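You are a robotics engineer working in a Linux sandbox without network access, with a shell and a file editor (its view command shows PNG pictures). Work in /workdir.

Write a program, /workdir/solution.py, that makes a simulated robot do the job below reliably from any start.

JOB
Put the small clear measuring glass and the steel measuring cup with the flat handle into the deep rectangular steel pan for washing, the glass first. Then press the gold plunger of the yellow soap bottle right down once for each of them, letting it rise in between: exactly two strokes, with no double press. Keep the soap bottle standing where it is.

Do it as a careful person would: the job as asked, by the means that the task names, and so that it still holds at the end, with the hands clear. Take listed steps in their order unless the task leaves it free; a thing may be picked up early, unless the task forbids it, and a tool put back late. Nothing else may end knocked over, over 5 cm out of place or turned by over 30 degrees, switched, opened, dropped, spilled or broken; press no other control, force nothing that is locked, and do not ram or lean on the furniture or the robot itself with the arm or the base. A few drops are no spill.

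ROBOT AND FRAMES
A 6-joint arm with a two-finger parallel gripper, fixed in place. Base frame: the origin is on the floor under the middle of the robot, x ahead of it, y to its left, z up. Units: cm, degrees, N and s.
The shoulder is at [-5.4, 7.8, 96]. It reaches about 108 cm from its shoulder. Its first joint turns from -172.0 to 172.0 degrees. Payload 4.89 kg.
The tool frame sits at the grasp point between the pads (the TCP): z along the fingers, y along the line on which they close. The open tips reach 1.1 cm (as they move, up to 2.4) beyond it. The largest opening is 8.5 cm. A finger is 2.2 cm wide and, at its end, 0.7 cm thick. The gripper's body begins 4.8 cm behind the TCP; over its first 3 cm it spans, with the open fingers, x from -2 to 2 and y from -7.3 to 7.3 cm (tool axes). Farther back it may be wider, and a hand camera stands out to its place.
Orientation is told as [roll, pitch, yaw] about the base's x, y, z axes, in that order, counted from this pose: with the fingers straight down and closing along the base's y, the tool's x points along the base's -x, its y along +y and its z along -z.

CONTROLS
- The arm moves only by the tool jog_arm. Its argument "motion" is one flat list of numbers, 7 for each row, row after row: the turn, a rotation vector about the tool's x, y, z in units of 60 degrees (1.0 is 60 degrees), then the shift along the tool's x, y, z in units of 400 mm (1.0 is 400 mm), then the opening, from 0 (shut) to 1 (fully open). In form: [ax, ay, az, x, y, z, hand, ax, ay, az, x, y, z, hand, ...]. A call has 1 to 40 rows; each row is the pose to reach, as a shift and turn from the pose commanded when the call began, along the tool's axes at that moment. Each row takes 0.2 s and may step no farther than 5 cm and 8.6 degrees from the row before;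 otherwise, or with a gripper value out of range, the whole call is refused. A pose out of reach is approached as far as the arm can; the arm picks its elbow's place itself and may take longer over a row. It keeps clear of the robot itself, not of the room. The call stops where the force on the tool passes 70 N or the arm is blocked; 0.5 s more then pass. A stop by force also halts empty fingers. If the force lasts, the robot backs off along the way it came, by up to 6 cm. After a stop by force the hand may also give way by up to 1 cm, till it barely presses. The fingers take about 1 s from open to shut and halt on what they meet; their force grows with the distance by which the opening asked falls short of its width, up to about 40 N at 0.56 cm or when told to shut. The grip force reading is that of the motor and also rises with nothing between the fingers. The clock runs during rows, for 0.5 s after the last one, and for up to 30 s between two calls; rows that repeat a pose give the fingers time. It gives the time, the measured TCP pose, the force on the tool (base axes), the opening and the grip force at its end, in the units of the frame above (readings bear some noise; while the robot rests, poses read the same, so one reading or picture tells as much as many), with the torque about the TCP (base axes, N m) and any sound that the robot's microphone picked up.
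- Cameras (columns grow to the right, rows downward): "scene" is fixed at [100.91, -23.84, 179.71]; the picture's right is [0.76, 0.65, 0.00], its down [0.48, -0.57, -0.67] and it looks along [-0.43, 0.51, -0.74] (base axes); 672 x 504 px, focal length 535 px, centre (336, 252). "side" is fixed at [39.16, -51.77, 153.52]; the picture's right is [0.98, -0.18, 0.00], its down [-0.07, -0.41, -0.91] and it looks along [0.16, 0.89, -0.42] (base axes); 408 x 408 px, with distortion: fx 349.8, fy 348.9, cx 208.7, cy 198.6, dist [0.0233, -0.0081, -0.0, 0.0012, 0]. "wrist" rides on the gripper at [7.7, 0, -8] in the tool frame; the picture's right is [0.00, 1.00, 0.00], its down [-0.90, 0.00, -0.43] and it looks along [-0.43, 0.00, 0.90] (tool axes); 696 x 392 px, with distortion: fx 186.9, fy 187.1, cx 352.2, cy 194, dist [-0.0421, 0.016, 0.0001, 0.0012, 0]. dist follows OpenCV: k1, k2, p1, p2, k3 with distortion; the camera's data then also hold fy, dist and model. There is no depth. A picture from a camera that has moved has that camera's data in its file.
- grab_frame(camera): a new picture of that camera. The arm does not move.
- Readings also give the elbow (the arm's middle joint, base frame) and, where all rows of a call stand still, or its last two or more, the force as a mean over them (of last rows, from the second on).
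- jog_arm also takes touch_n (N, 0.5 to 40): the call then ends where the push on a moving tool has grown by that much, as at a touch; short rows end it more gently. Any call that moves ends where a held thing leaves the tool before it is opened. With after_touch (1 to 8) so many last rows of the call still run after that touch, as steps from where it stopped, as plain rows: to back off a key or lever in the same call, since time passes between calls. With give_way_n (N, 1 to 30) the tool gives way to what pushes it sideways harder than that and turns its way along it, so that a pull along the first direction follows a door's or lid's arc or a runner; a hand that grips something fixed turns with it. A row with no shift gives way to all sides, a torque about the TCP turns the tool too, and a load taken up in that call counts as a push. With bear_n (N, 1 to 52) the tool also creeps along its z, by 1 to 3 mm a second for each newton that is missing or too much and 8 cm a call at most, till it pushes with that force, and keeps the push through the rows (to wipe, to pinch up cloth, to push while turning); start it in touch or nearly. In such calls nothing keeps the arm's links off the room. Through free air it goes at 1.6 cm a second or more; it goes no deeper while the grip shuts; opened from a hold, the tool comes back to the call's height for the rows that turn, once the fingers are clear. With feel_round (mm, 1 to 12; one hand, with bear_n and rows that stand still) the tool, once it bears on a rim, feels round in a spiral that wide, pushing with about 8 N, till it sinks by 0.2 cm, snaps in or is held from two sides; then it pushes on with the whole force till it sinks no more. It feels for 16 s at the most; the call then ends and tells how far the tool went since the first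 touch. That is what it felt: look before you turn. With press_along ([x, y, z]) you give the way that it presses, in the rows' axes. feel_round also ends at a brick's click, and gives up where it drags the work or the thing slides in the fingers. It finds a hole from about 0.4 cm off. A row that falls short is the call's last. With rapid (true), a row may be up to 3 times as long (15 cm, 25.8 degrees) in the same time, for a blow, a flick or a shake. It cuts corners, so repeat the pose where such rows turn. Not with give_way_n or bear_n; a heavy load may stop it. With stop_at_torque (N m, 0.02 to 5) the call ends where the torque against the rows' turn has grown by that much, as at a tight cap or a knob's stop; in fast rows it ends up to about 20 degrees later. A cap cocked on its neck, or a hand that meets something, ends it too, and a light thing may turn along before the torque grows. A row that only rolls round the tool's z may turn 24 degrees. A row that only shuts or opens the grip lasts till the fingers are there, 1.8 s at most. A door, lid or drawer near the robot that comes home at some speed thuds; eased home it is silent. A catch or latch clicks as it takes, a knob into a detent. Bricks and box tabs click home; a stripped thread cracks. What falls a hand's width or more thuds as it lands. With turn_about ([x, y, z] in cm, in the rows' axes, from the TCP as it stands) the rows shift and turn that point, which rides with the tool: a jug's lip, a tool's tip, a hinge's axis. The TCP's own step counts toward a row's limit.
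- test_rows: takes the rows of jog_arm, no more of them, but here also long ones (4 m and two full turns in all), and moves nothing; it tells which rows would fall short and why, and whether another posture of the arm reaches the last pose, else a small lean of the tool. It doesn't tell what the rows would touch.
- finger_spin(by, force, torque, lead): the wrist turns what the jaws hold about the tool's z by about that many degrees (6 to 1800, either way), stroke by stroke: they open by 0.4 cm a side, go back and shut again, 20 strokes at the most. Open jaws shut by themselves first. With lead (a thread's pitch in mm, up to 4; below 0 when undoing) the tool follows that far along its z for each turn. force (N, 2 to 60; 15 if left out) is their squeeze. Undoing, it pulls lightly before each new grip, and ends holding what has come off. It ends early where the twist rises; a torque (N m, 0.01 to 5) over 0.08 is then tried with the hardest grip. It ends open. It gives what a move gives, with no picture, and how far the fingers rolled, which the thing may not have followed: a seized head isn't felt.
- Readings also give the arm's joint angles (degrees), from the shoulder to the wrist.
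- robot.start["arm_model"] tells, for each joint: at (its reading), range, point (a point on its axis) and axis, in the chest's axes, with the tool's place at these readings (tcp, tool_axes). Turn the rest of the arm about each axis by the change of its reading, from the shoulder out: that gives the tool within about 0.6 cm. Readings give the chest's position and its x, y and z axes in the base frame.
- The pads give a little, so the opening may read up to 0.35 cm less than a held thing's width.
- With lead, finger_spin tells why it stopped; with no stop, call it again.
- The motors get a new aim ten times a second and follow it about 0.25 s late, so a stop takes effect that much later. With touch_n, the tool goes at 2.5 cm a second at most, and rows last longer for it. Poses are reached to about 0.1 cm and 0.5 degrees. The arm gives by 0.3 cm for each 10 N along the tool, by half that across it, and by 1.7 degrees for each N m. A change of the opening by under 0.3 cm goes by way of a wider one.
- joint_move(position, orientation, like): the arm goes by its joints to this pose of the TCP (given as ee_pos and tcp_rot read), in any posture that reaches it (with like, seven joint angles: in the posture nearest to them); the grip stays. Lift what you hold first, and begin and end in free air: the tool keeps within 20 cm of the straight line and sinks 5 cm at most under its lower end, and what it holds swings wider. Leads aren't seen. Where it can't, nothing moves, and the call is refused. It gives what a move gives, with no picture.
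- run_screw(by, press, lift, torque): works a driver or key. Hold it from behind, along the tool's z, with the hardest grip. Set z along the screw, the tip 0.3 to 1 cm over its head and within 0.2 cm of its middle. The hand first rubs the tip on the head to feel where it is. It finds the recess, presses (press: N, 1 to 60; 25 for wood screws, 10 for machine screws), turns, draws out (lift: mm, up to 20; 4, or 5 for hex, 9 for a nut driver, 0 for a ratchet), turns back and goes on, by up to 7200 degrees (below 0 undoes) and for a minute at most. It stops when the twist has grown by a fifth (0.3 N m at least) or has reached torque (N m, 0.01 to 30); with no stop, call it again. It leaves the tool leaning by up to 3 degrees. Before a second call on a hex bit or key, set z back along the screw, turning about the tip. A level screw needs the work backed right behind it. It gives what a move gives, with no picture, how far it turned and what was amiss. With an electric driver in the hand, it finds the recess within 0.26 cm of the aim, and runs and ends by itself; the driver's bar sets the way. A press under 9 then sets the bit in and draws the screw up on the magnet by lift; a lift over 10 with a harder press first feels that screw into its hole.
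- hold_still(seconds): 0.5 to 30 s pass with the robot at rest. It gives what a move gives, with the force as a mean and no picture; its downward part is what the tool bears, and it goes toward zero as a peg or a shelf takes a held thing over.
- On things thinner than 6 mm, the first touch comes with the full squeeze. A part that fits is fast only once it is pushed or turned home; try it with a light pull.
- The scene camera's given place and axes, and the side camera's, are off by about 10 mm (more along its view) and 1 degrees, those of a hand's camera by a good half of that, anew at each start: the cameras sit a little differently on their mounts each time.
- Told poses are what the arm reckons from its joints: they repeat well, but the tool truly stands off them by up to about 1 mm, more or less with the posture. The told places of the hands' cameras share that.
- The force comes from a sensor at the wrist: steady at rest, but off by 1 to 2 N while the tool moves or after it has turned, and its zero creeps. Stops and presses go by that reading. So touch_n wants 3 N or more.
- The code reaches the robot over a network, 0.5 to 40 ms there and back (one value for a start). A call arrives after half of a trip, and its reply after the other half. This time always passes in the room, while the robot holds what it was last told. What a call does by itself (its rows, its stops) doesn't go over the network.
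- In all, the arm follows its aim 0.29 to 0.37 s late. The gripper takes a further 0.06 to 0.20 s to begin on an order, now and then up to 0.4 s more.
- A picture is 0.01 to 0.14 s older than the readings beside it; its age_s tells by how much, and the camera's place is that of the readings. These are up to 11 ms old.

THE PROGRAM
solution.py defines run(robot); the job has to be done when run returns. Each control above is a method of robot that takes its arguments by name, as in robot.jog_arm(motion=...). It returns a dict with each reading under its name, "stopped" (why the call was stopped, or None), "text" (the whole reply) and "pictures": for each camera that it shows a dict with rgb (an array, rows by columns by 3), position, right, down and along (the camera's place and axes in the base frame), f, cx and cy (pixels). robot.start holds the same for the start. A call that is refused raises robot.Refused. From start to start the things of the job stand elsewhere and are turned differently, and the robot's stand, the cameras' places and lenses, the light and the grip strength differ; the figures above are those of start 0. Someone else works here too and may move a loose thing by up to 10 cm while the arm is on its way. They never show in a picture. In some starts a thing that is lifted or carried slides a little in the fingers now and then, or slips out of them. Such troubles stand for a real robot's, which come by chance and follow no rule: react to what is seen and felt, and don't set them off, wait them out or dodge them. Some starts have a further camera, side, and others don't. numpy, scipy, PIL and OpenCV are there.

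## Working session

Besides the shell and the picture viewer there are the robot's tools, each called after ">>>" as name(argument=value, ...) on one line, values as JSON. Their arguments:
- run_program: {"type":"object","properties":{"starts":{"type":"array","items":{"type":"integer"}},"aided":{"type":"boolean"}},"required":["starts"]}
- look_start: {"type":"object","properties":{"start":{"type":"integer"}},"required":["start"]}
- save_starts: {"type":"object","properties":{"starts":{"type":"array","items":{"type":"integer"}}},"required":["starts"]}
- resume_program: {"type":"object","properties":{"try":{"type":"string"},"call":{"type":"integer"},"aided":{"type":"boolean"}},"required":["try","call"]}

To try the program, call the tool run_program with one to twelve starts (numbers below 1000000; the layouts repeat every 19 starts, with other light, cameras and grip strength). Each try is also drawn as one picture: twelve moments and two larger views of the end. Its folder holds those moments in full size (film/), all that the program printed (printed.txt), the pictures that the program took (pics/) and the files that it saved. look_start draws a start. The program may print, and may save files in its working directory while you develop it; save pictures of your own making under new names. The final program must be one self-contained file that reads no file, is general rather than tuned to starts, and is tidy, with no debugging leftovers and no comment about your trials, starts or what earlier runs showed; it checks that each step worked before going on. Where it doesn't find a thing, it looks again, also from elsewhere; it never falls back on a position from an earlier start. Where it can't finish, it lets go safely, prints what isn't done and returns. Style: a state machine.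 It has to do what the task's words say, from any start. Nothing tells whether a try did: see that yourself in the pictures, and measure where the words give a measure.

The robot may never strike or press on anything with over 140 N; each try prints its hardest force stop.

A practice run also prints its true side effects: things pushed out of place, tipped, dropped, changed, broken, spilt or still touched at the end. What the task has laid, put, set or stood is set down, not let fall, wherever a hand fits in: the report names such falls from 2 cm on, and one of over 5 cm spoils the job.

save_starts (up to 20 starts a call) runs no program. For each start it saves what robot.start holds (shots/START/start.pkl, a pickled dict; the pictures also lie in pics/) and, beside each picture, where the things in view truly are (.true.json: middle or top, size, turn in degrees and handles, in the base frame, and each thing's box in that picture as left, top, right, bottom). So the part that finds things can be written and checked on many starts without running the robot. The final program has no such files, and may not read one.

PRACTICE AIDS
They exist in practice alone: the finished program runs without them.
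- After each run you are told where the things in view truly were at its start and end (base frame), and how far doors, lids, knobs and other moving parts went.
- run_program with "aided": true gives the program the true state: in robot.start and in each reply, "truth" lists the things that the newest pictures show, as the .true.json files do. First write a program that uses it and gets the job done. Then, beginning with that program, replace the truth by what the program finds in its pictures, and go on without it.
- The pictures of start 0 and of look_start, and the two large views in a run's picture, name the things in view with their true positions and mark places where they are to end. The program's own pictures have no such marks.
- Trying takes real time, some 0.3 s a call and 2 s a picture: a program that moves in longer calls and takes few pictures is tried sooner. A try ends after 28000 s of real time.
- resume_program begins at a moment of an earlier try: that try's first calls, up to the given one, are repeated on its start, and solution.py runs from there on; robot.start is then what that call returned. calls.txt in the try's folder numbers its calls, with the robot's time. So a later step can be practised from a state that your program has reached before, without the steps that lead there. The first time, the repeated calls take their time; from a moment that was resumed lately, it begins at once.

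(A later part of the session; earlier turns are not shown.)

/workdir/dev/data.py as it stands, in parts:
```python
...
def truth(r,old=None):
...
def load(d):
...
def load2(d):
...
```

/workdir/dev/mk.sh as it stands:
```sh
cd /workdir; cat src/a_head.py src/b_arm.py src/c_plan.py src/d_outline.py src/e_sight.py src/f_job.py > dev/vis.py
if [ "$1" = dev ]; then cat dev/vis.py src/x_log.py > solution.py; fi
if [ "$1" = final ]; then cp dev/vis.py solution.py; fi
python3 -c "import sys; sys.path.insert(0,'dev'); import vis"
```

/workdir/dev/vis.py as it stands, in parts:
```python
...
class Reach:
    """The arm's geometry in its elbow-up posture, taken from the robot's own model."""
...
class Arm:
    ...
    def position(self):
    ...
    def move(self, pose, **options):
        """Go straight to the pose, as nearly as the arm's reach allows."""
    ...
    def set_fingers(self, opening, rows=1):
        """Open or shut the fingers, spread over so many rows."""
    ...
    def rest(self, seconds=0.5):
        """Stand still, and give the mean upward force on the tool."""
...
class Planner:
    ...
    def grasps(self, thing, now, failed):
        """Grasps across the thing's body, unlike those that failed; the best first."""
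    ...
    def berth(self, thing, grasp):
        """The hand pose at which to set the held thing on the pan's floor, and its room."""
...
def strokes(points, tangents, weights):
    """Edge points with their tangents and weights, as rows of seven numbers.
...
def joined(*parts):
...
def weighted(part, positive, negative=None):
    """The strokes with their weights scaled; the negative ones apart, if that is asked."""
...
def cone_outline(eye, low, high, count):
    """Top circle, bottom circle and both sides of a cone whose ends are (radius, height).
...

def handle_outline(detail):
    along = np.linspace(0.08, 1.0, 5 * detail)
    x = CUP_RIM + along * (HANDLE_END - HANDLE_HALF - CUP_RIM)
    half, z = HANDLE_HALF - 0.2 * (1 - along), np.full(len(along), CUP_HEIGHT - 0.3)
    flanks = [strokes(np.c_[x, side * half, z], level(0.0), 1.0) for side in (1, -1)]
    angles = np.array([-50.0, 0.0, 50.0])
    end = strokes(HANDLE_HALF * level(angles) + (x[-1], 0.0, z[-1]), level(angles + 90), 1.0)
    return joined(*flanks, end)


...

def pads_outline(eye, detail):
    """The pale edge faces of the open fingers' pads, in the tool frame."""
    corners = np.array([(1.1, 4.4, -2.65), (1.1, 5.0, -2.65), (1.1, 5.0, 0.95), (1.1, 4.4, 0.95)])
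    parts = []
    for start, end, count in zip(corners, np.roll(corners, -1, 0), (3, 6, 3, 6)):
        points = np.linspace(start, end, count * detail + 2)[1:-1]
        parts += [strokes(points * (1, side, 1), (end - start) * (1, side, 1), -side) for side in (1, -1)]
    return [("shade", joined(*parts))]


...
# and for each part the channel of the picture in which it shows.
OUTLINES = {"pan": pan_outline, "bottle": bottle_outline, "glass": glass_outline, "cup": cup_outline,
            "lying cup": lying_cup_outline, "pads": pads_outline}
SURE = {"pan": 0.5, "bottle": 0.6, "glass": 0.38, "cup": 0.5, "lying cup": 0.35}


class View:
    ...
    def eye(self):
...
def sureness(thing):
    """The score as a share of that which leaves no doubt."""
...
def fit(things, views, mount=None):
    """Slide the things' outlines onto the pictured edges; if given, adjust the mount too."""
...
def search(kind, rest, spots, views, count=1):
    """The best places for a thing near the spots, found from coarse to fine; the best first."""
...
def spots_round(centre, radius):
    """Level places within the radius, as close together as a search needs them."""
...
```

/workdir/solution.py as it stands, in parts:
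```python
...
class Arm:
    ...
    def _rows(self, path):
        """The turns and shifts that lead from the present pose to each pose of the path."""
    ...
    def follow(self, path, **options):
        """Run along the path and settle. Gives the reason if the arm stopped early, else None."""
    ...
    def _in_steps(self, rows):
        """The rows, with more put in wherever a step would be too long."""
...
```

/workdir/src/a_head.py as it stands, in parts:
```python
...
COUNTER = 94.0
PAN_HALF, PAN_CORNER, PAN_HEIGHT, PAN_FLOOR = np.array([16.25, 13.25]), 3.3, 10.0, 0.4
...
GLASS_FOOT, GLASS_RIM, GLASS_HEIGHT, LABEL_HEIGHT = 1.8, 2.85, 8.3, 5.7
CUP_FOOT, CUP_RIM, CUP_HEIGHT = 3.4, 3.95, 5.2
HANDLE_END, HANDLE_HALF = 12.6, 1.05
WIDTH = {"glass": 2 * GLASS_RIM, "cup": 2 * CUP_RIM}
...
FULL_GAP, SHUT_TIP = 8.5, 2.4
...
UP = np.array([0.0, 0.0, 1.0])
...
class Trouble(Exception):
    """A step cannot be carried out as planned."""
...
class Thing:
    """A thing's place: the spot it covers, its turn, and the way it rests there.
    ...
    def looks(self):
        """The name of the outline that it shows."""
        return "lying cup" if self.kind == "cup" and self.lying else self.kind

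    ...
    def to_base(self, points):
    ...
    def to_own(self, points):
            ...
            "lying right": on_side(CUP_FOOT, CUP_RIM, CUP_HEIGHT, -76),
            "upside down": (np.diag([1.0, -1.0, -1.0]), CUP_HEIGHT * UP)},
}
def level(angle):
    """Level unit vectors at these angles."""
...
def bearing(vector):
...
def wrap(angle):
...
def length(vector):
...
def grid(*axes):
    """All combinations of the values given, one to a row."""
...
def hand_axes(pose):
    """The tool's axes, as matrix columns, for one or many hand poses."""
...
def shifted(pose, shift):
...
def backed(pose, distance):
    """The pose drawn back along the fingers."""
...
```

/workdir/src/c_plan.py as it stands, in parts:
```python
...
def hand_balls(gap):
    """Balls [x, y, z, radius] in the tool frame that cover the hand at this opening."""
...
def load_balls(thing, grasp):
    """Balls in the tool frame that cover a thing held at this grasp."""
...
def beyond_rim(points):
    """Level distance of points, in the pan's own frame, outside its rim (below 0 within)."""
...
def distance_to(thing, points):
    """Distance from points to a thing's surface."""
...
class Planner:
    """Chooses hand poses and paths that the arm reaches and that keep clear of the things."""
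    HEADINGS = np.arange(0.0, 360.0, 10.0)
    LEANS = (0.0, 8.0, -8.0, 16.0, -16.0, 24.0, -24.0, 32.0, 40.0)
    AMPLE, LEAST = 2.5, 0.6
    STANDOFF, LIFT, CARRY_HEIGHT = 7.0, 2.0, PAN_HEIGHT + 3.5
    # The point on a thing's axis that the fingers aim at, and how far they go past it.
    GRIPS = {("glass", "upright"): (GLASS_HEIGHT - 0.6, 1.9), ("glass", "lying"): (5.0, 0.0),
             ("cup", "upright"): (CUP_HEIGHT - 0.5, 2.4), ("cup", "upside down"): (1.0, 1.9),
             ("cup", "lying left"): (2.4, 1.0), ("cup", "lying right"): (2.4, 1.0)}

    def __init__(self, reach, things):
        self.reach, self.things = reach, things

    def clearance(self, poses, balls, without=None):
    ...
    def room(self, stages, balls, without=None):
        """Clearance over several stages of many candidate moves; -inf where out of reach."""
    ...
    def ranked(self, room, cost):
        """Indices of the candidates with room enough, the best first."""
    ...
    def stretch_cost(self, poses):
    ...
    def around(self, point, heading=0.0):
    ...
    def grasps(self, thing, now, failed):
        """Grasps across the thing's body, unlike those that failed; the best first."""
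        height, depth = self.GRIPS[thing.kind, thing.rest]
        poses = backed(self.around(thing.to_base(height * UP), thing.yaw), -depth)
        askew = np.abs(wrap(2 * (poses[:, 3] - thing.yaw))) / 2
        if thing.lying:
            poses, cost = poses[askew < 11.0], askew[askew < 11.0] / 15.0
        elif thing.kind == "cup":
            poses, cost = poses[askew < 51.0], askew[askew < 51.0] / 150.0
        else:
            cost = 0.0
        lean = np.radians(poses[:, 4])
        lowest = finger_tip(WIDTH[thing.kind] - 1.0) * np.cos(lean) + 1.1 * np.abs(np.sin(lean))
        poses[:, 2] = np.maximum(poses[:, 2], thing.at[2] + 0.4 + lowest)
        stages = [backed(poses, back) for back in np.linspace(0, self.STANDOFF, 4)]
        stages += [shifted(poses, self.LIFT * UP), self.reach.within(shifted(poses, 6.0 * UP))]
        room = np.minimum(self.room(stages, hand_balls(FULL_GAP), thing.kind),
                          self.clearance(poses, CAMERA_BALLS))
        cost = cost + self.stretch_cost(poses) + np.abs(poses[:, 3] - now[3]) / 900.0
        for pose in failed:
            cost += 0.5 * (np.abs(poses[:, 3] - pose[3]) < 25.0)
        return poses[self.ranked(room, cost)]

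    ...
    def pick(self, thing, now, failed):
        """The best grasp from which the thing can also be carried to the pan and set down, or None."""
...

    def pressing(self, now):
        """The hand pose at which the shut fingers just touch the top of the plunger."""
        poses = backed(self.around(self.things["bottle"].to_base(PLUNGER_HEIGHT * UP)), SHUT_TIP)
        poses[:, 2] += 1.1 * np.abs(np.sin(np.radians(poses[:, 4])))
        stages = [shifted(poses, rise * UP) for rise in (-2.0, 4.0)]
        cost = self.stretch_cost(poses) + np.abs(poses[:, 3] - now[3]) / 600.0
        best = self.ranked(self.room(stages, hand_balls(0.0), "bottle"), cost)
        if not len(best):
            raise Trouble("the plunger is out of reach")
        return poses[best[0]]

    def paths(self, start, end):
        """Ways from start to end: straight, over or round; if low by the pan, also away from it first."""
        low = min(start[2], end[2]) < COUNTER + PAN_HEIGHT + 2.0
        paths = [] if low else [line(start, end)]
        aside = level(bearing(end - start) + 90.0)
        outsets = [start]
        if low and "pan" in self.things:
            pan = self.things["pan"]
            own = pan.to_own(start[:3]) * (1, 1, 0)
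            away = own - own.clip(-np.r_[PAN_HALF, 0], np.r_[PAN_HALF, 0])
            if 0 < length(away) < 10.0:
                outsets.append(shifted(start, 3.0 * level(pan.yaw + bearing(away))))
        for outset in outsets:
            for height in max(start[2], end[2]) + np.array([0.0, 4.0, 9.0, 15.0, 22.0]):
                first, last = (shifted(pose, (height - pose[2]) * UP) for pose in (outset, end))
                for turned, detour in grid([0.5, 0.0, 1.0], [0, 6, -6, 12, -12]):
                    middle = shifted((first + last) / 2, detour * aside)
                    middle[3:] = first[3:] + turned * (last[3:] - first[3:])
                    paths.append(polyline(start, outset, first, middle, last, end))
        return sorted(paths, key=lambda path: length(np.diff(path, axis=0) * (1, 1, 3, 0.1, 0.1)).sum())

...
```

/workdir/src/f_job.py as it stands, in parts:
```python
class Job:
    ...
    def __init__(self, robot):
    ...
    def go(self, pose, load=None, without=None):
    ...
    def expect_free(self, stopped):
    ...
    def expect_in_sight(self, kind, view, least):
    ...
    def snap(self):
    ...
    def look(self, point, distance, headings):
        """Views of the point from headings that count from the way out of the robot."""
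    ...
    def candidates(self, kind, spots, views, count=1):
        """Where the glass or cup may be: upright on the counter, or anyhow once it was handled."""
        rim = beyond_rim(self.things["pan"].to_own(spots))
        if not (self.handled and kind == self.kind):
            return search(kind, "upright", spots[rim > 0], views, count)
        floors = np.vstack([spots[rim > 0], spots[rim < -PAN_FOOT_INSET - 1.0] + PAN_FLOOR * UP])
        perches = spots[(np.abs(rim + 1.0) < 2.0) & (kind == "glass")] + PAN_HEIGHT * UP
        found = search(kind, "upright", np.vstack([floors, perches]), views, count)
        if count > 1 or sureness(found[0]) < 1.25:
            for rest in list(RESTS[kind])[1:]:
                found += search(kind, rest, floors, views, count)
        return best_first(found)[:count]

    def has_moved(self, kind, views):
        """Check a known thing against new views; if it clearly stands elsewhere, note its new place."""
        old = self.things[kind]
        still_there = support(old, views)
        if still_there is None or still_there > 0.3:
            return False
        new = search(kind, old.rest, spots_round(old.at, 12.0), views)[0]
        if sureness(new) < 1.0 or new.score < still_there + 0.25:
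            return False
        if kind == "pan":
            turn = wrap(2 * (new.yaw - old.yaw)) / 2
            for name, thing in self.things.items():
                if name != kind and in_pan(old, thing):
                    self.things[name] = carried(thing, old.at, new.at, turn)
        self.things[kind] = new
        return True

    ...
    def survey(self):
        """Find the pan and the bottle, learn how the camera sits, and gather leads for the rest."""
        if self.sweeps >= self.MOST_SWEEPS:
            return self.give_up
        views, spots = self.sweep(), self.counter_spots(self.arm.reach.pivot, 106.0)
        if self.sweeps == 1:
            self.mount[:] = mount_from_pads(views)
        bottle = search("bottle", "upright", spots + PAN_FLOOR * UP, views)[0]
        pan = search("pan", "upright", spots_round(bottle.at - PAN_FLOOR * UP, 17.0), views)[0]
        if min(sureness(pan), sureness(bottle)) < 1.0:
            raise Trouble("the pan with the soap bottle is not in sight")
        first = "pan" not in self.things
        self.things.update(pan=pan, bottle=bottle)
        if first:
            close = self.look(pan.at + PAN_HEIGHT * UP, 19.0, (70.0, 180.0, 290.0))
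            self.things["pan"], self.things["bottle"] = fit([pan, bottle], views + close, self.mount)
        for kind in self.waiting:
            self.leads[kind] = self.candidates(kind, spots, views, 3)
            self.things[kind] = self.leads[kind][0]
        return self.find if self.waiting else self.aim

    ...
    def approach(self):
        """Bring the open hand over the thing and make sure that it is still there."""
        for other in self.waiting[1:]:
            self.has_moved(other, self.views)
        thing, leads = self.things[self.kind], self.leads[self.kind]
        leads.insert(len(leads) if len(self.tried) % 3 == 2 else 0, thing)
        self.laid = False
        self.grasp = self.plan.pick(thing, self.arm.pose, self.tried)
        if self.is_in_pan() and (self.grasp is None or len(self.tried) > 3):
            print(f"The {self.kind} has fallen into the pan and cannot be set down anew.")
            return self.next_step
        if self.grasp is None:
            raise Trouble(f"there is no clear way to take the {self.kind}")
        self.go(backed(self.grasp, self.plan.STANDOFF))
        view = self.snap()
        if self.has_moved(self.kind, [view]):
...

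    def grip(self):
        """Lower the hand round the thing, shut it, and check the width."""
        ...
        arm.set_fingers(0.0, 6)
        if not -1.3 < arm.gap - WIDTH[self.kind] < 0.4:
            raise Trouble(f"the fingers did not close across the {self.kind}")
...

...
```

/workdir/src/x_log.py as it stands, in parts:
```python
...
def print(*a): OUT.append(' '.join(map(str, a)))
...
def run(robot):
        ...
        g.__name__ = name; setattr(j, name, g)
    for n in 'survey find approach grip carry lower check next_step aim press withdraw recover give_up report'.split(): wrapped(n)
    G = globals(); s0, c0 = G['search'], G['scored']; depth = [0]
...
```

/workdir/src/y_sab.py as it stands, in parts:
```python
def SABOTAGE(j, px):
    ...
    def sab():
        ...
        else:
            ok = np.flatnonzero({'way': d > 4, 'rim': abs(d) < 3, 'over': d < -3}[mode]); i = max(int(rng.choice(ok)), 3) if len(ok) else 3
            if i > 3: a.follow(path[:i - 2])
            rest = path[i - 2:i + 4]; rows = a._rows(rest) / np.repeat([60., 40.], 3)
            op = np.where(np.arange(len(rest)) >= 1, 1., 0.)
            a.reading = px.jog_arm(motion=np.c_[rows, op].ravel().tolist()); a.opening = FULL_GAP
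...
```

View /workdir/pics/a.png

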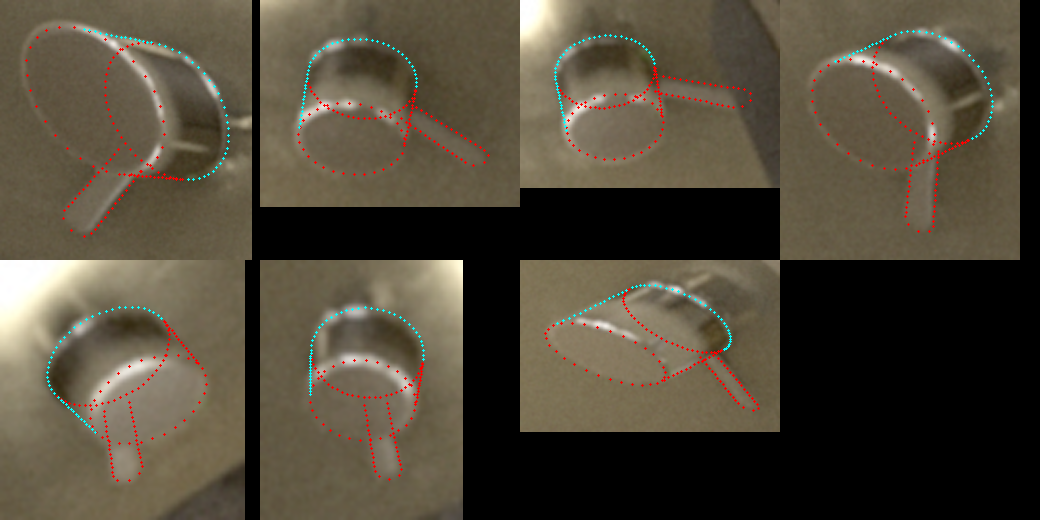

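```bash
cd /workdir && python3 - <<'E'
p='src/d_outline.py'; s=open(p).read()
a=s.index('def handle_outline'); b=s.index('def pads_outline')
s=s[:a]+'''def cup_parts(eye, detail):
    """Rim, bottom, sides and handle of the cup."""
    along = np.linspace(0.08, 1.0, 5 * detail)
    x = CUP_RIM + along * (HANDLE_END - HANDLE_HALF - CUP_RIM)
    half, z = HANDLE_HALF - 0.2 * (1 - along), np.full(len(along), CUP_HEIGHT - 0.3)
    flanks = [strokes(np.c_[x, side * half, z], level(0.0), 1.0) for side in (1, -1)]
    angles = np.array([-50.0, 0.0, 50.0])
    end = strokes(HANDLE_HALF * level(angles) + (x[-1], 0.0, z[-1]), level(angles + 90), 1.0)
    body = cone_outline(eye, (CUP_FOOT, 0), (CUP_RIM, CUP_HEIGHT - 0.2), 20 * detail)
    return (*body, joined(*flanks, end))


def fallen_cup_parts(eye, detail):
    """The cup's parts, without what its body hides from an eye that is not over its mouth."""
    rim, bottom, sides, handle = cup_parts(eye, detail)
    ray = eye[..., None, :] - handle[:, :3]
    probes = handle[:, :3] + np.multiply.outer([2.5, 5.0], ray / length(ray)[..., None])
    hidden = np.any((length(probes[..., :2]) < CUP_RIM) & (ray[..., 2] < 0), 0)
    return weighted(rim, eye[..., 2:] > CUP_HEIGHT, 1.0), bottom, sides, weighted(handle, ~hidden)


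def cup_outline(eye, detail):
    rim, bottom, sides, handle = cup_parts(eye, detail)
    return [("light", joined(rim, weighted(joined(bottom, sides), 0.4))), ("light", handle)]


def upturned_cup_outline(eye, detail):
    rim, bottom, sides, handle = fallen_cup_parts(eye, detail)
    return [("light", joined(rim, weighted(bottom, W[0]), weighted(sides, W[1]))), ("light", weighted(handle, W[2]))]
W = [1.5, .5, 1.]


def lying_cup_outline(eye, detail):
    """A lying cup shows its handle only edge-on, but its wall mirrors the room in stripes."""
    rim, bottom, sides, handle = fallen_cup_parts(eye, detail)
    angles, z = grid(np.linspace(-50.0, 50.0, 4 * detail), np.linspace(0.8, CUP_HEIGHT - 0.9, 3)).T
    outward, slope = level(bearing(eye)[..., None] + angles), (CUP_RIM - CUP_FOOT) / CUP_HEIGHT
    stripes = strokes(CUP_FOOT * outward + z[:, None] * (slope * outward + UP), slope * outward + UP, 1.6)
    parts = (stripes, weighted(rim, 0.7), weighted(bottom, 1.5), weighted(sides, 0.6), weighted(handle, 0.25))
    return [("light", part) for part in parts]


'''+s[b:]
a=s.index('OUTLINES = {')
s=s[:a]+'''OUTLINES = {"pan": pan_outline, "bottle": bottle_outline, "glass": glass_outline, "cup": cup_outline,
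            "upturned cup": upturned_cup_outline, "lying cup": lying_cup_outline, "pads": pads_outline}
# The score from which a match is beyond doubt.
SURE = {"pan": 0.5, "bottle": 0.6, "glass": 0.38, "cup": 0.5, "upturned cup": 0.45, "lying cup": 0.35}
'''
open(p,'w').write(s)
p='src/a_head.py'; s=open(p).read()
s=s.replace('''        return "lying cup" if self.kind == "cup" and self.lying else self.kind''','''        return f"{self.rest.split()[0]} cup" if self.kind == "cup" and self.rest != "upright" else self.kind''')
s=s.replace('"upside down"','"upturned"')
open(p,'w').write(s)
p='src/c_plan.py'; s=open(p).read()
s=s.replace('"upside down"','"upturned"')
open(p,'w').write(s)
E
sh dev/mk.sh
cat > dev/t18.py <<'E'
from data import *
import vis
np.set_printoptions(suppress=True,precision=2,linewidth=200)
S=[]
m,V=load2('runs/014_start7'); c=np.array([92.12,11.5]); S+=[([V[i][1] for i in p],c,1) for p in((38,39),(40,41),(47,48,49,50))]
S+=[([V[i][1] for i in p],np.array([72.,33]),0) for p in((36,37),(38,39),(40,41),(51,52),(53,54),(55,56))]
m,V=load2('runs/014_start13')
up=[i for i,(t,v,T) in enumerate(V) if T.get('cup') and T['cup'].score>170]; print([(i,V[i][0]) for i in up])
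for i in up[:-1]:
    if V[i][0]==V[i+1][0] and V[i][0] in('find','check') and (i-min(k for k in up if V[k][0]==V[i][0] and all(V[q][0]==V[i][0] for q in range(k,i))))%2==0: S.append(([V[i][1],V[i+1][1]],V[i][2]['cup'].at[:2],1))
S.append(([V[i][1] for i in up if V[i][0]=='survey'],np.array([69.36,19.23]),1))
for d in sorted(glob.glob('runs/013_*')):
    m,V=load2(d); idx=[i for i,(t,v,T) in enumerate(V) if t=='colglass']
    S.append(([V[i][1] for i in idx[:2]],V[idx[1]][2]['glass'].at[:2],0))
for W in ([1.5,.5,1.],[1,.5,1.],[2,.3,1.5],[1,1,1.5]):
    vis.W[:]=W; P=[];N=[]
    for vs,c,pos in S:
        res=search('cup','upturned',spots_round(np.r_[c,COUNTER+.4*(c[1]>50 and pos)],14),vs,2); e=[length(t.at[:2]-c) if pos else 99 for t in res]
        if pos: P.append(max([t.score for t,x in zip(res,e) if x<1.]+[0]))
        N.append(max([t.score for t,x in zip(res,e) if x>4]+[0]))
    print(W,'true',np.array(P),'false',np.sort(N)[::-1][:8],flush=True)
E
time python3 dev/t18.py
```

```text
[(25, 'find'), (26, 'find'), (27, 'find'), (28, 'find'), (29, 'find'), (30, 'find'), (31, 'survey'), (32, 'survey'), (33, 'survey'), (34, 'survey'), (35, 'survey'), (36, 'find'), (37, 'find'), (38, 'approach'), (39, 'grip'), (40, 'carry'), (41, 'check'), (42, 'check'), (43, 'aim'), (44, 'aim'), (45, 'press'), (46, 'press')]
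[1.5, 0.5, 1.0] true [0.55 0.52 0.51 0.65 0.58 0.63 0.73 0.68 0.75] false [0.44 0.4  0.39 0.36 0.32 0.32 0.32 0.31]
[1, 0.5, 1.0] true [0.55 0.54 0.52 0.65 0.6  0.62 0.73 0.68 0.75] false [0.44 0.42 0.4  0.34 0.33 0.33 0.33 0.32]
[2, 0.3, 1.5] true [0.56 0.54 0.51 0.63 0.52 0.61 0.74 0.69 0.75] false [0.44 0.43 0.4  0.34 0.34 0.32 0.31 0.3 ]
[1, 1, 1.5] true [0.54 0.53 0.5  0.63 0.61 0.58 0.73 0.65 0.74] false [0.41 0.41 0.41 0.36 0.35 0.35 0.34 0.34]
real	1m13.683s
user	1m13.250s
sys	0m1.443s
```

```bash
cd /workdir && python3 - <<'E'
p='src/d_outline.py'; s=open(p).read()
s=s.replace('''    return [("light", joined(rim, weighted(bottom, W[0]), weighted(sides, W[1]))), ("light", weighted(handle, W[2]))]
W = [1.5, .5, 1.]
''','''    return [("light", joined(rim, bottom, weighted(sides, 0.5))), ("light", handle)]
''').replace('"upturned cup": 0.45','"upturned cup": 0.48')
open(p,'w').write(s)
p='src/c_plan.py'; s=open(p).read()
a=s.index('        if thing.lying:'); b=s.index('        lean = np.radians(poses[:, 4])\n        lowest')
s=s[:a]+'''        poses, cost = poses[askew <= most_askew], askew[askew <= most_askew] / easy_askew
'''+s[b:]
s=s.replace("height, depth = self.GRIPS[thing.kind, thing.rest]","height, depth, most_askew, easy_askew = self.GRIPS[thing.kind, thing.rest.split()[0]]")
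a=s.index("    # The point on a thing's axis"); b=s.index("    def __init__(self, reach, things)")
s=s[:a]+'''    # The point on a thing's axis that the fingers aim at, how far they go past it, by how much
    # the heading may differ from the thing's yaw, and the difference that costs 1 cm of room.
    GRIPS = {("glass", "upright"): (GLASS_HEIGHT - 0.6, 1.9, 91.0, np.inf),
             ("glass", "lying"): (5.0, 0.0, 31.0, 15.0),
             ("cup", "upright"): (CUP_HEIGHT - 0.5, 2.4, 51.0, 150.0),
             ("cup", "upturned"): (1.0, 1.9, 51.0, 150.0),
             ("cup", "lying"): (2.4, 1.0, 11.0, 15.0)}

'''+s[b:]
open(p,'w').write(s)
p='src/f_job.py'; s=open(p).read()
s=s.replace("if not -1.3 < arm.gap - WIDTH[self.kind] < 0.4:","if not WIDTH[self.kind] - 1.3 < arm.gap < min(WIDTH[self.kind] + 1.0, FULL_GAP - 0.2):")
a=s.index('        if min(sureness(pan), sureness(bottle)) < 1.0:'); b=s.index('        for kind in self.waiting:\n            self.leads[kind] = self.cand')
s=s[:a]+'''        known = self.things.get("bottle")
        if min(sureness(pan), sureness(bottle)) >= 1.0 and (not known or length(bottle.at - known.at) > 1.5):
            self.things.update(pan=pan, bottle=bottle)
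            close = self.look(pan.at + PAN_HEIGHT * UP, 19.0, (70.0, 180.0, 290.0))
            self.things["pan"], self.things["bottle"] = fit([pan, bottle], views + close, self.mount)
        elif not known:
            return self.survey
'''+s[b:]
s=s.replace('''        rim = beyond_rim(self.things["pan"].to_own(spots))
        if not''','''        for name, thing in self.things.items():
            if name not in self.waiting + ["pan"]:
                spots = spots[length((spots - thing.at)[:, :2]) > 4.0]
        rim = beyond_rim(self.things["pan"].to_own(spots))
        if not''')
open(p,'w').write(s)
E
sh dev/mk.sh
cat > dev/t19.py <<'E'
from data import *
import time
np.set_printoptions(suppress=True,precision=1,linewidth=200)
rng=np.random.default_rng(0); R={}
for s in range(19):
    st=pickle.load(open(f'shots/{s}/start.pkl','rb')); reach=Reach(st)
    import json
    tr=[]
    for f in glob.glob(f'shots/{s}/pics/*.true.json'):
        j=json.load(open(f)); tr+= j if isinstance(j,list) else j.get('things',j.get('truth',[]))
    T=truth({'truth':tr})
    for kind,rest in(('glass','upright'),('glass','lying'),('cup','upright'),('cup','upturned'),('cup','lying left')):
        for lo,hi in((-99,-3),(0,4),(4,8),(8,30)):
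            for _ in range(2000):
                at=T['pan'].at+np.r_[rng.uniform(-45,45,2),0]; rim=beyond_rim(T['pan'].to_own(at))
                if not lo<rim<hi or (at[0]+at[1])*.707<58 or (rim>0 and bearing(at)>bearing(T['pan'].at)) or length(at[:2]-(6,0))>97: continue
                t=Thing(kind,at+PAN_FLOOR*UP*(rim<0),rng.uniform(-180,180),rest)
                g=np.r_[at,0,0]; B=load_balls(t,g); P=at+B[:,:3]@hand_axes(g).T
                things={k:T[k] for k in('pan','bottle')}
                if kind=='glass': things['cup']=T['cup']
                else: things['glass']=Thing('glass',T['pan'].to_base(np.r_[np.sign(T['pan'].to_own(T['bottle'].at)[:2])*(-7.5,4.5),.4]))
                if min((distance_to(o,P)-B[:,3]).min() for o in things.values())>-0.2: break
            else: continue
            things[kind]=t; g=Planner(reach,things).pick(t,np.r_[at,200,0],[])
            R.setdefault((kind,rest),{}).setdefault(lo,[]).append(g is not None)
for k,v in R.items(): print(k,{lo:f'{sum(x)}/{len(x)}' for lo,x in v.items()})
E
time python3 dev/t19.py
```

```text
('glass', 'upright') {-99: '12/19', 0: '11/19', 4: '15/19', 8: '18/19'}
('glass', 'lying') {-99: '10/19', 0: '4/19', 4: '9/19', 8: '17/19'}
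('cup', 'upright') {-99: '7/19', 0: '6/19', 4: '12/19', 8: '19/19'}
('cup', 'upturned') {-99: '9/19', 0: '8/19', 4: '12/19', 8: '19/19'}
('cup', 'lying left') {-99: '7/19', 0: '6/19', 4: '12/19', 8: '16/19'}
real	1m14.269s
user	1m10.258s
sys	0m4.181s
```

```bash
cd /workdir && cat > dev/t20.py <<'E'
from data import *
import json
np.set_printoptions(suppress=True,precision=1,linewidth=200)
def scene(s):
    st=pickle.load(open(f'shots/{s}/start.pkl','rb')); tr=[]
    for f in glob.glob(f'shots/{s}/pics/*.true.json'):
        j=json.load(open(f)); tr+= j if isinstance(j,list) else j.get('things',j.get('truth',[]))
    return Reach(st),truth({'truth':tr})
def cases(kind,rest,lo,hi,n=1,seed=0):
    rng=np.random.default_rng(seed)
    for s in list(range(19))*n:
        reach,T=scene(s)
        for _ in range(3000):
            at=T['pan'].at+np.r_[rng.uniform(-45,45,2),0]; rim=beyond_rim(T['pan'].to_own(at))
            if not lo<rim<hi or (at[0]+at[1])*.707<58 or (rim>0 and bearing(at)>bearing(T['pan'].at)) or length(at[:2]-(6,0))>97: continue
            t=Thing(kind,at+PAN_FLOOR*UP*(rim<0),rng.uniform(-180,180),rest)
            g=np.r_[at,0,0]; B=load_balls(t,g); P=at+B[:,:3]@hand_axes(g).T
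            things={k:T[k] for k in('pan','bottle')}
            if kind=='glass': things['cup']=T['cup']
            else: things['glass']=Thing('glass',T['pan'].to_base(np.r_[np.sign(T['pan'].to_own(T['bottle'].at)[:2])*(-7.5,4.5),.4]))
            if min((distance_to(o,P)-B[:,3]).min() for o in things.values())>-0.2: break
        else: continue
        things[kind]=t; yield s,rim,t,Planner(reach,things)
if __name__=='__main__':
  for kind,rest in(('glass','upright'),('cup','upright'),('glass','lying')):
    for s,rim,t,P in cases(kind,rest,2,9):
        now=np.r_[t.at,200,0]
        if P.pick(t,now,[]) is not None: continue
        G=P.grasps(t,now,[]); nb=sum(P.berth(t,g)[0] is not None for g in G[:12])
        print(kind,rest,s,'rim %.1f'%rim,'own',P.things['pan'].to_own(t.at)[:2],'yaw %.0f'%wrap(t.yaw+45),'r %.0f'%length(t.at[:2]-(6,0)),'dcup %.0f'%length(t.at-P.things['cup'].at),'grasps',len(G),G[:3,3:].ravel(),'berths',nb)
E
python3 dev/t20.py
```

```text
glass upright 0 rim 4.1 own [11.8 17.4] yaw -158 r 91 dcup 28 grasps 0 [] berths 0
glass upright 1 rim 7.0 own [ 1.5 20.2] yaw 87 r 95 dcup 38 grasps 0 [] berths 0
glass upright 2 rim 2.5 own [12.5 15.7] yaw -23 r 84 dcup 26 grasps 0 [] berths 0
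glass upright 3 rim 4.0 own [16.6 16.2] yaw 56 r 85 dcup 19 grasps 0 [] berths 0
glass upright 9 rim 5.9 own [18.8 17. ] yaw 17 r 96 dcup 20 grasps 0 [] berths 0
glass upright 10 rim 4.1 own [20.  12.2] yaw 77 r 92 dcup 16 grasps 0 [] berths 0
glass upright 13 rim 3.1 own [ 2.2 16.4] yaw -108 r 89 dcup 32 grasps 0 [] berths 0
glass upright 16 rim 3.4 own [19.7  3. ] yaw 72 r 83 dcup 10 grasps 0 [] berths 0
cup upright 1 rim 4.1 own [11.8 17.4] yaw -158 r 92 dcup 0 grasps 0 [] berths 0
cup upright 3 rim 2.5 own [12.5 15.7] yaw -23 r 84 dcup 0 grasps 0 [] berths 0
cup upright 4 rim 4.0 own [16.6 16.2] yaw 56 r 87 dcup 0 grasps 0 [] berths 0
cup upright 6 rim 4.4 own [15.6 17.2] yaw -161 r 80 dcup 0 grasps 0 [] berths 0
cup upright 10 rim 5.9 own [18.8 17. ] yaw 17 r 96 dcup 0 grasps 0 [] berths 0
cup upright 11 rim 4.1 own [20.  12.2] yaw 77 r 84 dcup 0 grasps 0 [] berths 0
cup upright 13 rim 8.9 own [14.8 22. ] yaw -55 r 96 dcup 0 grasps 0 [] berths 0
cup upright 15 rim 3.4 own [19.7  3. ] yaw 72 r 77 dcup 0 grasps 0 [] berths 0
cup upright 16 rim 5.4 own [17.3 17.5] yaw -69 r 96 dcup 0 grasps 0 [] berths 0
cup upright 18 rim 3.2 own [13.1 16.4] yaw 32 r 85 dcup 0 grasps 0 [] berths 0
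glass lying 0 rim 4.1 own [11.8 17.4] yaw -158 r 91 dcup 28 grasps 0 [] berths 0
glass lying 1 rim 7.0 own [ 1.5 20.2] yaw 87 r 95 dcup 38 grasps 0 [] berths 0
glass lying 2 rim 2.5 own [12.5 15.7] yaw -23 r 84 dcup 26 grasps 0 [] berths 0
glass lying 3 rim 4.0 own [16.6 16.2] yaw 56 r 85 dcup 19 grasps 0 [] berths 0
glass lying 9 rim 5.9 own [18.8 17. ] yaw 17 r 96 dcup 20 grasps 0 [] berths 0
glass lying 10 rim 4.1 own [20.  12.2] yaw 77 r 92 dcup 16 grasps 0 [] berths 0
glass lying 11 rim 3.6 own [19.9  2.4] yaw -16 r 74 dcup 9 grasps 5 [298.8 -16.  288.8 -16.  308.8 -16. ] berths 5
glass lying 13 rim 3.1 own [ 2.2 16.4] yaw -108 r 89 dcup 32 grasps 0 [] berths 0
glass lying 16 rim 3.4 own [19.7  3. ] yaw 72 r 83 dcup 10 grasps 0 [] berths 0
glass lying 18 rim 5.8 own [10.3 19. ] yaw -171 r 88 dcup 27 grasps 0 [] berths 0
```

```bash
cd /workdir && cat > dev/t21.py <<'E'
from t20 import *
rng=np.random.default_rng(1); n=0; bad=0
for s in range(19):
    reach,T=scene(s)
    for kind in('glass','cup'):
        for a in np.arange(0,360,30.):
          for dist in (10,6):
            t=replace(T[kind],at=T[kind].at+dist*level(a+rng.uniform(-15,15)))
            if (t.at[0]+t.at[1])*.707<56: continue
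            g=np.r_[t.at,0,0]; B=load_balls(t,g); P=t.at+B[:,:3]@hand_axes(g).T
            things={k:T[k] for k in('pan','bottle')}
            if kind=='glass': things['cup']=T['cup']
            else: things['glass']=Thing('glass',T['pan'].to_base(np.r_[np.sign(T['pan'].to_own(T['bottle'].at)[:2])*(-7.5,4.5),.4]))
            rim=beyond_rim(T['pan'].to_own(t.at))
            if rim<WIDTH[kind]/2 or min((distance_to(o,P)-B[:,3]).min() for o in things.values())<0.3: continue
            things[kind]=t; Pl=Planner(reach,things); n+=1; now=np.r_[t.at,200,0]
            if Pl.pick(t,now,[]) is None:
                G=Pl.grasps(t,now,[]); bad+=1
                print(s,kind,dist,'rim %.1f'%rim,'own',T['pan'].to_own(t.at)[:2],'yaw %.0f'%wrap(t.yaw+45),'r %.0f'%length(t.at[:2]-(6,0)),'dcup %.0f'%length(t.at-things['cup'].at),len(G),G[:2,3:].ravel())
print(bad,n)
E
time python3 dev/t21.py; grep -h 'truth \(glass\|cup\)' runs/0{08,09,12,13,14}_*/out.txt | awk '{ if ($0 ~ /94\. *\] -> .*94\. *\]/) print }' | sed 's/  */ /g' | cut -c8-75 | grep -v 'd [1-9][1-9]\.\|d [2-9][0-9]\.' | sort | uniq | head -30
```

```text
3 glass 10 rim 50.2 own [66.4 11.8] yaw 45 r 104 dcup 40 0 []
3 glass 10 rim 46.9 own [62.9 14.1] yaw 45 r 103 dcup 37 0 []
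3 glass 10 rim 52.9 own [69.1  6.8] yaw 45 r 102 dcup 41 0 []
5 glass 10 rim 34.1 own [50.3  8.5] yaw 45 r 103 dcup 25 0 []
5 glass 10 rim 30.4 own [46.6 11.9] yaw 45 r 104 dcup 23 0 []
5 glass 10 rim 24.5 own [40.6 12.9] yaw 45 r 102 dcup 20 0 []
9 cup 10 rim 4.2 own [20.5  7. ] yaw -21 r 87 dcup 0 0 []
12 cup 6 rim 11.7 own [27.9  2.6] yaw -159 r 76 dcup 0 115 [336.   0. 176.   0.]
12 cup 6 rim 11.7 own [27.9 -7.5] yaw -159 r 67 dcup 0 140 [336.   0. 176.   0.]
13 cup 10 rim 4.9 own [21.2  5.2] yaw 90 r 80 dcup 0 0 []
14 cup 10 rim 4.1 own [20.3 -8.5] yaw 90 r 71 dcup 0 0 []
15 cup 10 rim 22.8 own [35.5 23.1] yaw -173 r 100 dcup 0 0 []
15 cup 10 rim 17.5 own [29.9 22.1] yaw -173 r 98 dcup 0 0 []
15 cup 6 rim 12.6 own [28.5 13. ] yaw -173 r 89 dcup 0 27 [182.  -8. 192.  -8.]
15 cup 10 rim 12.5 own [28.7  5. ] yaw -173 r 81 dcup 0 118 [322.   0. 162.   0.]
17 cup 6 rim 11.3 own [27.  13.6] yaw -144 r 77 dcup 0 98 [181.   0. 191.   0.]
18 cup 10 rim 4.6 own [20.9  5.3] yaw -89 r 77 dcup 0 0 []
18 cup 6 rim 4.6 own [20.8 -8.5] yaw -89 r 63 dcup 0 0 []
18 756
cup [68.07 28.38 94. ] -> [74.74 31.33 94. ] d 7.3 yaw -121.0 tilt 0
cup [74.56 27.4 94. ] -> [74.58 23.77 94. ] d 3.6 yaw 7.0 tilt 0
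cup [74.82 31.12 94. ] -> [71.6 36.77 94. ] d 6.5 yaw 50.0 tilt 0
cup [75.73 36.87 94. ] -> [74.44 30.76 94. ] d 6.2 yaw -69.0 tilt 0
cup [86.62 26.32 94. ] -> [80.27 19.48 94. ] d 9.3 yaw 44.0 tilt 0
glass [70. 23.9 94. ] -> [71.8 14.1 94. ] d 10.0 yaw 121.0 tilt 0
glass [80.9 6.1 94. ] -> [81.4 13.1 94. ] d 7.0 yaw -1.0 tilt 0
glass [81.5 3.9 94. ] -> [88.1 2.3 94. ] d 6.8 yaw -168.0 tilt 0
glass [87.3 -9.4 94. ] -> [ 96.1 -11.8 94. ] d 9.1 yaw 120.0 tilt 0
glass [94.2 22.9 94. ] -> [100.2 20.7 94. ] d 6.4 yaw -97.0 tilt 0
glass [99.2 8.2 94. ] -> [98.4 14.7 94. ] d 6.5 yaw -111.0 tilt 0
real	3m0.792s
user	2m45.264s
sys	0m15.671s
```

```bash
cd /workdir && python3 - <<'E'
p='src/c_plan.py'; s=open(p).read()
s=s.replace('''            if 0 < length(away) < 10.0:
                outsets.append(shifted(start, 3.0 * level(pan.yaw + bearing(away))))
''','''            if 0 < length(away) < HANDLE_END + 3.0:
                outsets += [shifted(start, step * level(pan.yaw + bearing(away))) for step in (3.0, 5.0)]
''')
s=s.replace("24.0, -24.0, 32.0, 40.0)","24.0, -24.0, 32.0, 40.0, 48.0)")
s=s.replace('''    def pressing(self, now):''','''    def towing(self, cup, now):
        """The pose with the shut fingers in the cup, and the shift that slides it toward open counter."""
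        pan = self.things["pan"]
        side = np.sign(pan.to_own(self.reach.pivot + 80.0 * level(0.0))[0])
        way = pan.to_base(np.array([side * (PAN_HALF[0] + 18.0), 0.0, 0.0])) - cup.at
        shift = way * min(1.0, 9.0 / length(way))
        poses = backed(self.around(cup.at + 2.0 * UP), SHUT_TIP)
        stages = [poses, backed(poses, 3.5), backed(poses, self.STANDOFF), shifted(poses, shift)]
        cost = self.stretch_cost(poses) + np.abs(poses[:, 3] - now[3]) / 900.0 + np.abs(poses[:, 4]) / 20.0
        best = self.ranked(self.room(stages, hand_balls(0.0), "cup"), cost)
        if not len(best):
            raise Trouble("there is no clear way to the cup")
        return poses[best[0]], shift

    def pressing(self, now):''')
open(p,'w').write(s)
p='src/f_job.py'; s=open(p).read()
s=s.replace('''        if self.grasp is None:
            raise Trouble(f"there is no clear way to take the {self.kind}")
''','''        if self.grasp is None and thing.looks == "cup":
            return self.tow
        if self.grasp is None:
            raise Trouble(f"there is no clear way to take the {self.kind}")
''')
s=s.replace('''    def grip(self):''','''    def tow(self):
        """Hook the shut fingers into a cup that stands out of the hand's way, and slide it clear."""
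        arm, cup = self.arm, self.things["cup"]
        hook, shift = self.plan.towing(cup, arm.pose)
        arm.set_fingers(0.0)
        self.go(backed(hook, self.plan.STANDOFF))
        self.expect_in_sight("cup", self.snap(), 0.3)
        self.expect_free(arm.move(hook, touch_n=5.0))
        self.expect_free(arm.move(shifted(hook, shift), touch_n=8.0))
        self.expect_free(arm.move(shifted(hook, shift * (1 - 1.5 / length(shift)))))
        self.things["cup"] = self.leads["cup"][0] = replace(cup, at=np.r_[arm.position[:2], COUNTER])
        raise Trouble("the cup had to be slid clear")

    def grip(self):''')
open(p,'w').write(s)
E
sh dev/mk.sh; python3 - <<'E'
p='/workdir/dev/t21.py'; s=open(p).read()
s=s.replace("len(G),G[:2,3:].ravel())","len(G),G[:2,3:].ravel(),end=' ')\n                try: print(Pl.towing(t,now) if kind=='cup' else '')\n                except Trouble: print('NO')")
s=s.replace("for s in range(19):","for s in (3,5,9,12,13,14,15,17,18):")
open(p,'w').write(s)
E
time python3 dev/t21.py
```

```text
3 glass 10 rim 50.1 own [66.4 11.9] yaw 45 r 104 dcup 40 0 [] 
9 cup 6 rim 4.4 own [20.6  2.5] yaw -21 r 83 dcup 0 0 [] (array([ 76.9,  42.2,  98.3, 290. , -16. ]), array([ 5.1, -7.4,  0. ]))
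15 cup 10 rim 18.9 own [31.2 22.6] yaw -173 r 99 dcup 0 0 [] (array([ 90.2,  49.4,  98.2, 210. , -24. ]), array([-5.4, -7.2,  0. ]))
15 cup 10 rim 16.8 own [29.2 21.7] yaw -173 r 97 dcup 0 0 [] (array([ 88.1,  50.1,  98.2, 210. , -24. ]), array([-4.8, -7.6,  0. ]))
18 cup 6 rim 4.1 own [20.4 -8. ] yaw -89 r 64 dcup 0 0 [] (array([ 63.9,  26.5,  98.4, 140. ,   0. ]), array([ 8.7, -2.3,  0. ]))
5 364
real	1m39.584s
user	1m30.216s
sys	0m9.482s
```

```bash
cd /workdir && python3 - <<'E'
p='src/f_job.py'; s=open(p).read()
a=s.index('    def tow(self)'); b=s.index('    def grip(self)')
s=s[:a]+'''    def tow(self):
        """Hook the shut fingers into a cup that cannot be gripped where it is, and slide it clear."""
        arm, cup = self.arm, self.things["cup"]
        hook, way = self.plan.towing(cup, arm.pose)
        self.tried.append(hook)
        arm.set_fingers(0.0)
        self.go(backed(hook, self.plan.STANDOFF))
        self.expect_in_sight("cup", self.snap(), 0.3)
        if not arm.move(hook, touch_n=5.0):
            arm.move(shifted(hook, self.plan.TOW * way), touch_n=8.0)
            arm.move(shifted(arm.pose, -1.5 * way))
        self.leads["cup"].insert(0, replace(cup, at=np.r_[arm.position[:2], COUNTER]))
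        self.expect_free(arm.move(backed(arm.pose, self.plan.STANDOFF)))
        arm.set_fingers(FULL_GAP)
        return self.find

'''+s[b:]
s=s.replace('''if self.grasp is None and thing.looks == "cup":''','''if self.grasp is None and thing.looks == "cup" and len(self.tried) < 6:''')
open(p,'w').write(s)
p='src/c_plan.py'; s=open(p).read()
a=s.index('    def towing('); b=s.index('        poses = backed(self.around(cup.at + 2.0')
s=s[:a]+'''    def towing(self, cup, now):
        """The pose with the shut fingers in the cup, and the way to the open counter beside the pan."""
        pan = self.things["pan"]
        beside = min(pan.to_base(np.outer([1, -1], [PAN_HALF[0] + 18.0, 0, 0])), key=lambda spot: abs(spot[1]))
        way = level(bearing(beside - cup.at))
'''+s[b:]
s=s.replace("shifted(poses, shift)]","shifted(poses, self.TOW * way)]").replace("return poses[best[0]], shift","return poses[best[0]], way")
s=s.replace("STANDOFF, LIFT, CARRY_HEIGHT = 7.0, 2.0, PAN_HEIGHT + 3.5","STANDOFF, LIFT, TOW, CARRY_HEIGHT = 7.0, 2.0, 9.0, PAN_HEIGHT + 3.5")
open(p,'w').write(s)
p='src/x_log.py'; s=open(p).read()
s=s.replace("approach grip carry","approach tow grip carry")
open(p,'w').write(s)
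p='src/y_sab.py'; s=open(p).read()
s=s.replace('''            if i > 3: a.follow(path[:i - 2])
''','''            if i > 3: j.expect_free(a.follow(path[:i - 2]))
''').replace("rows = a._rows(rest) /","rows = a._in_steps(a._rows(rest)) /").replace("np.arange(len(rest)) >= 1","np.arange(len(rows)) >= 1")
s=s.replace("{'way': d > 4,","{'way': (d > 1) & (d < 14),")
s+='''    pick = j.plan.pick; n = [0]
    def pk(t, *r):
        if t.kind == 'cup' and TOWING and not n[0]: n[0] = 1; return None
        return pick(t, *r)
    j.plan.pick = pk
'''
open(p,'w').write(s)
E
sh dev/mk.sh dev; cat src/y_sab.py >> solution.py; echo "MODES=['way','way','rim']; TOWING=True" >> solution.py
```

```text
(no output)
```

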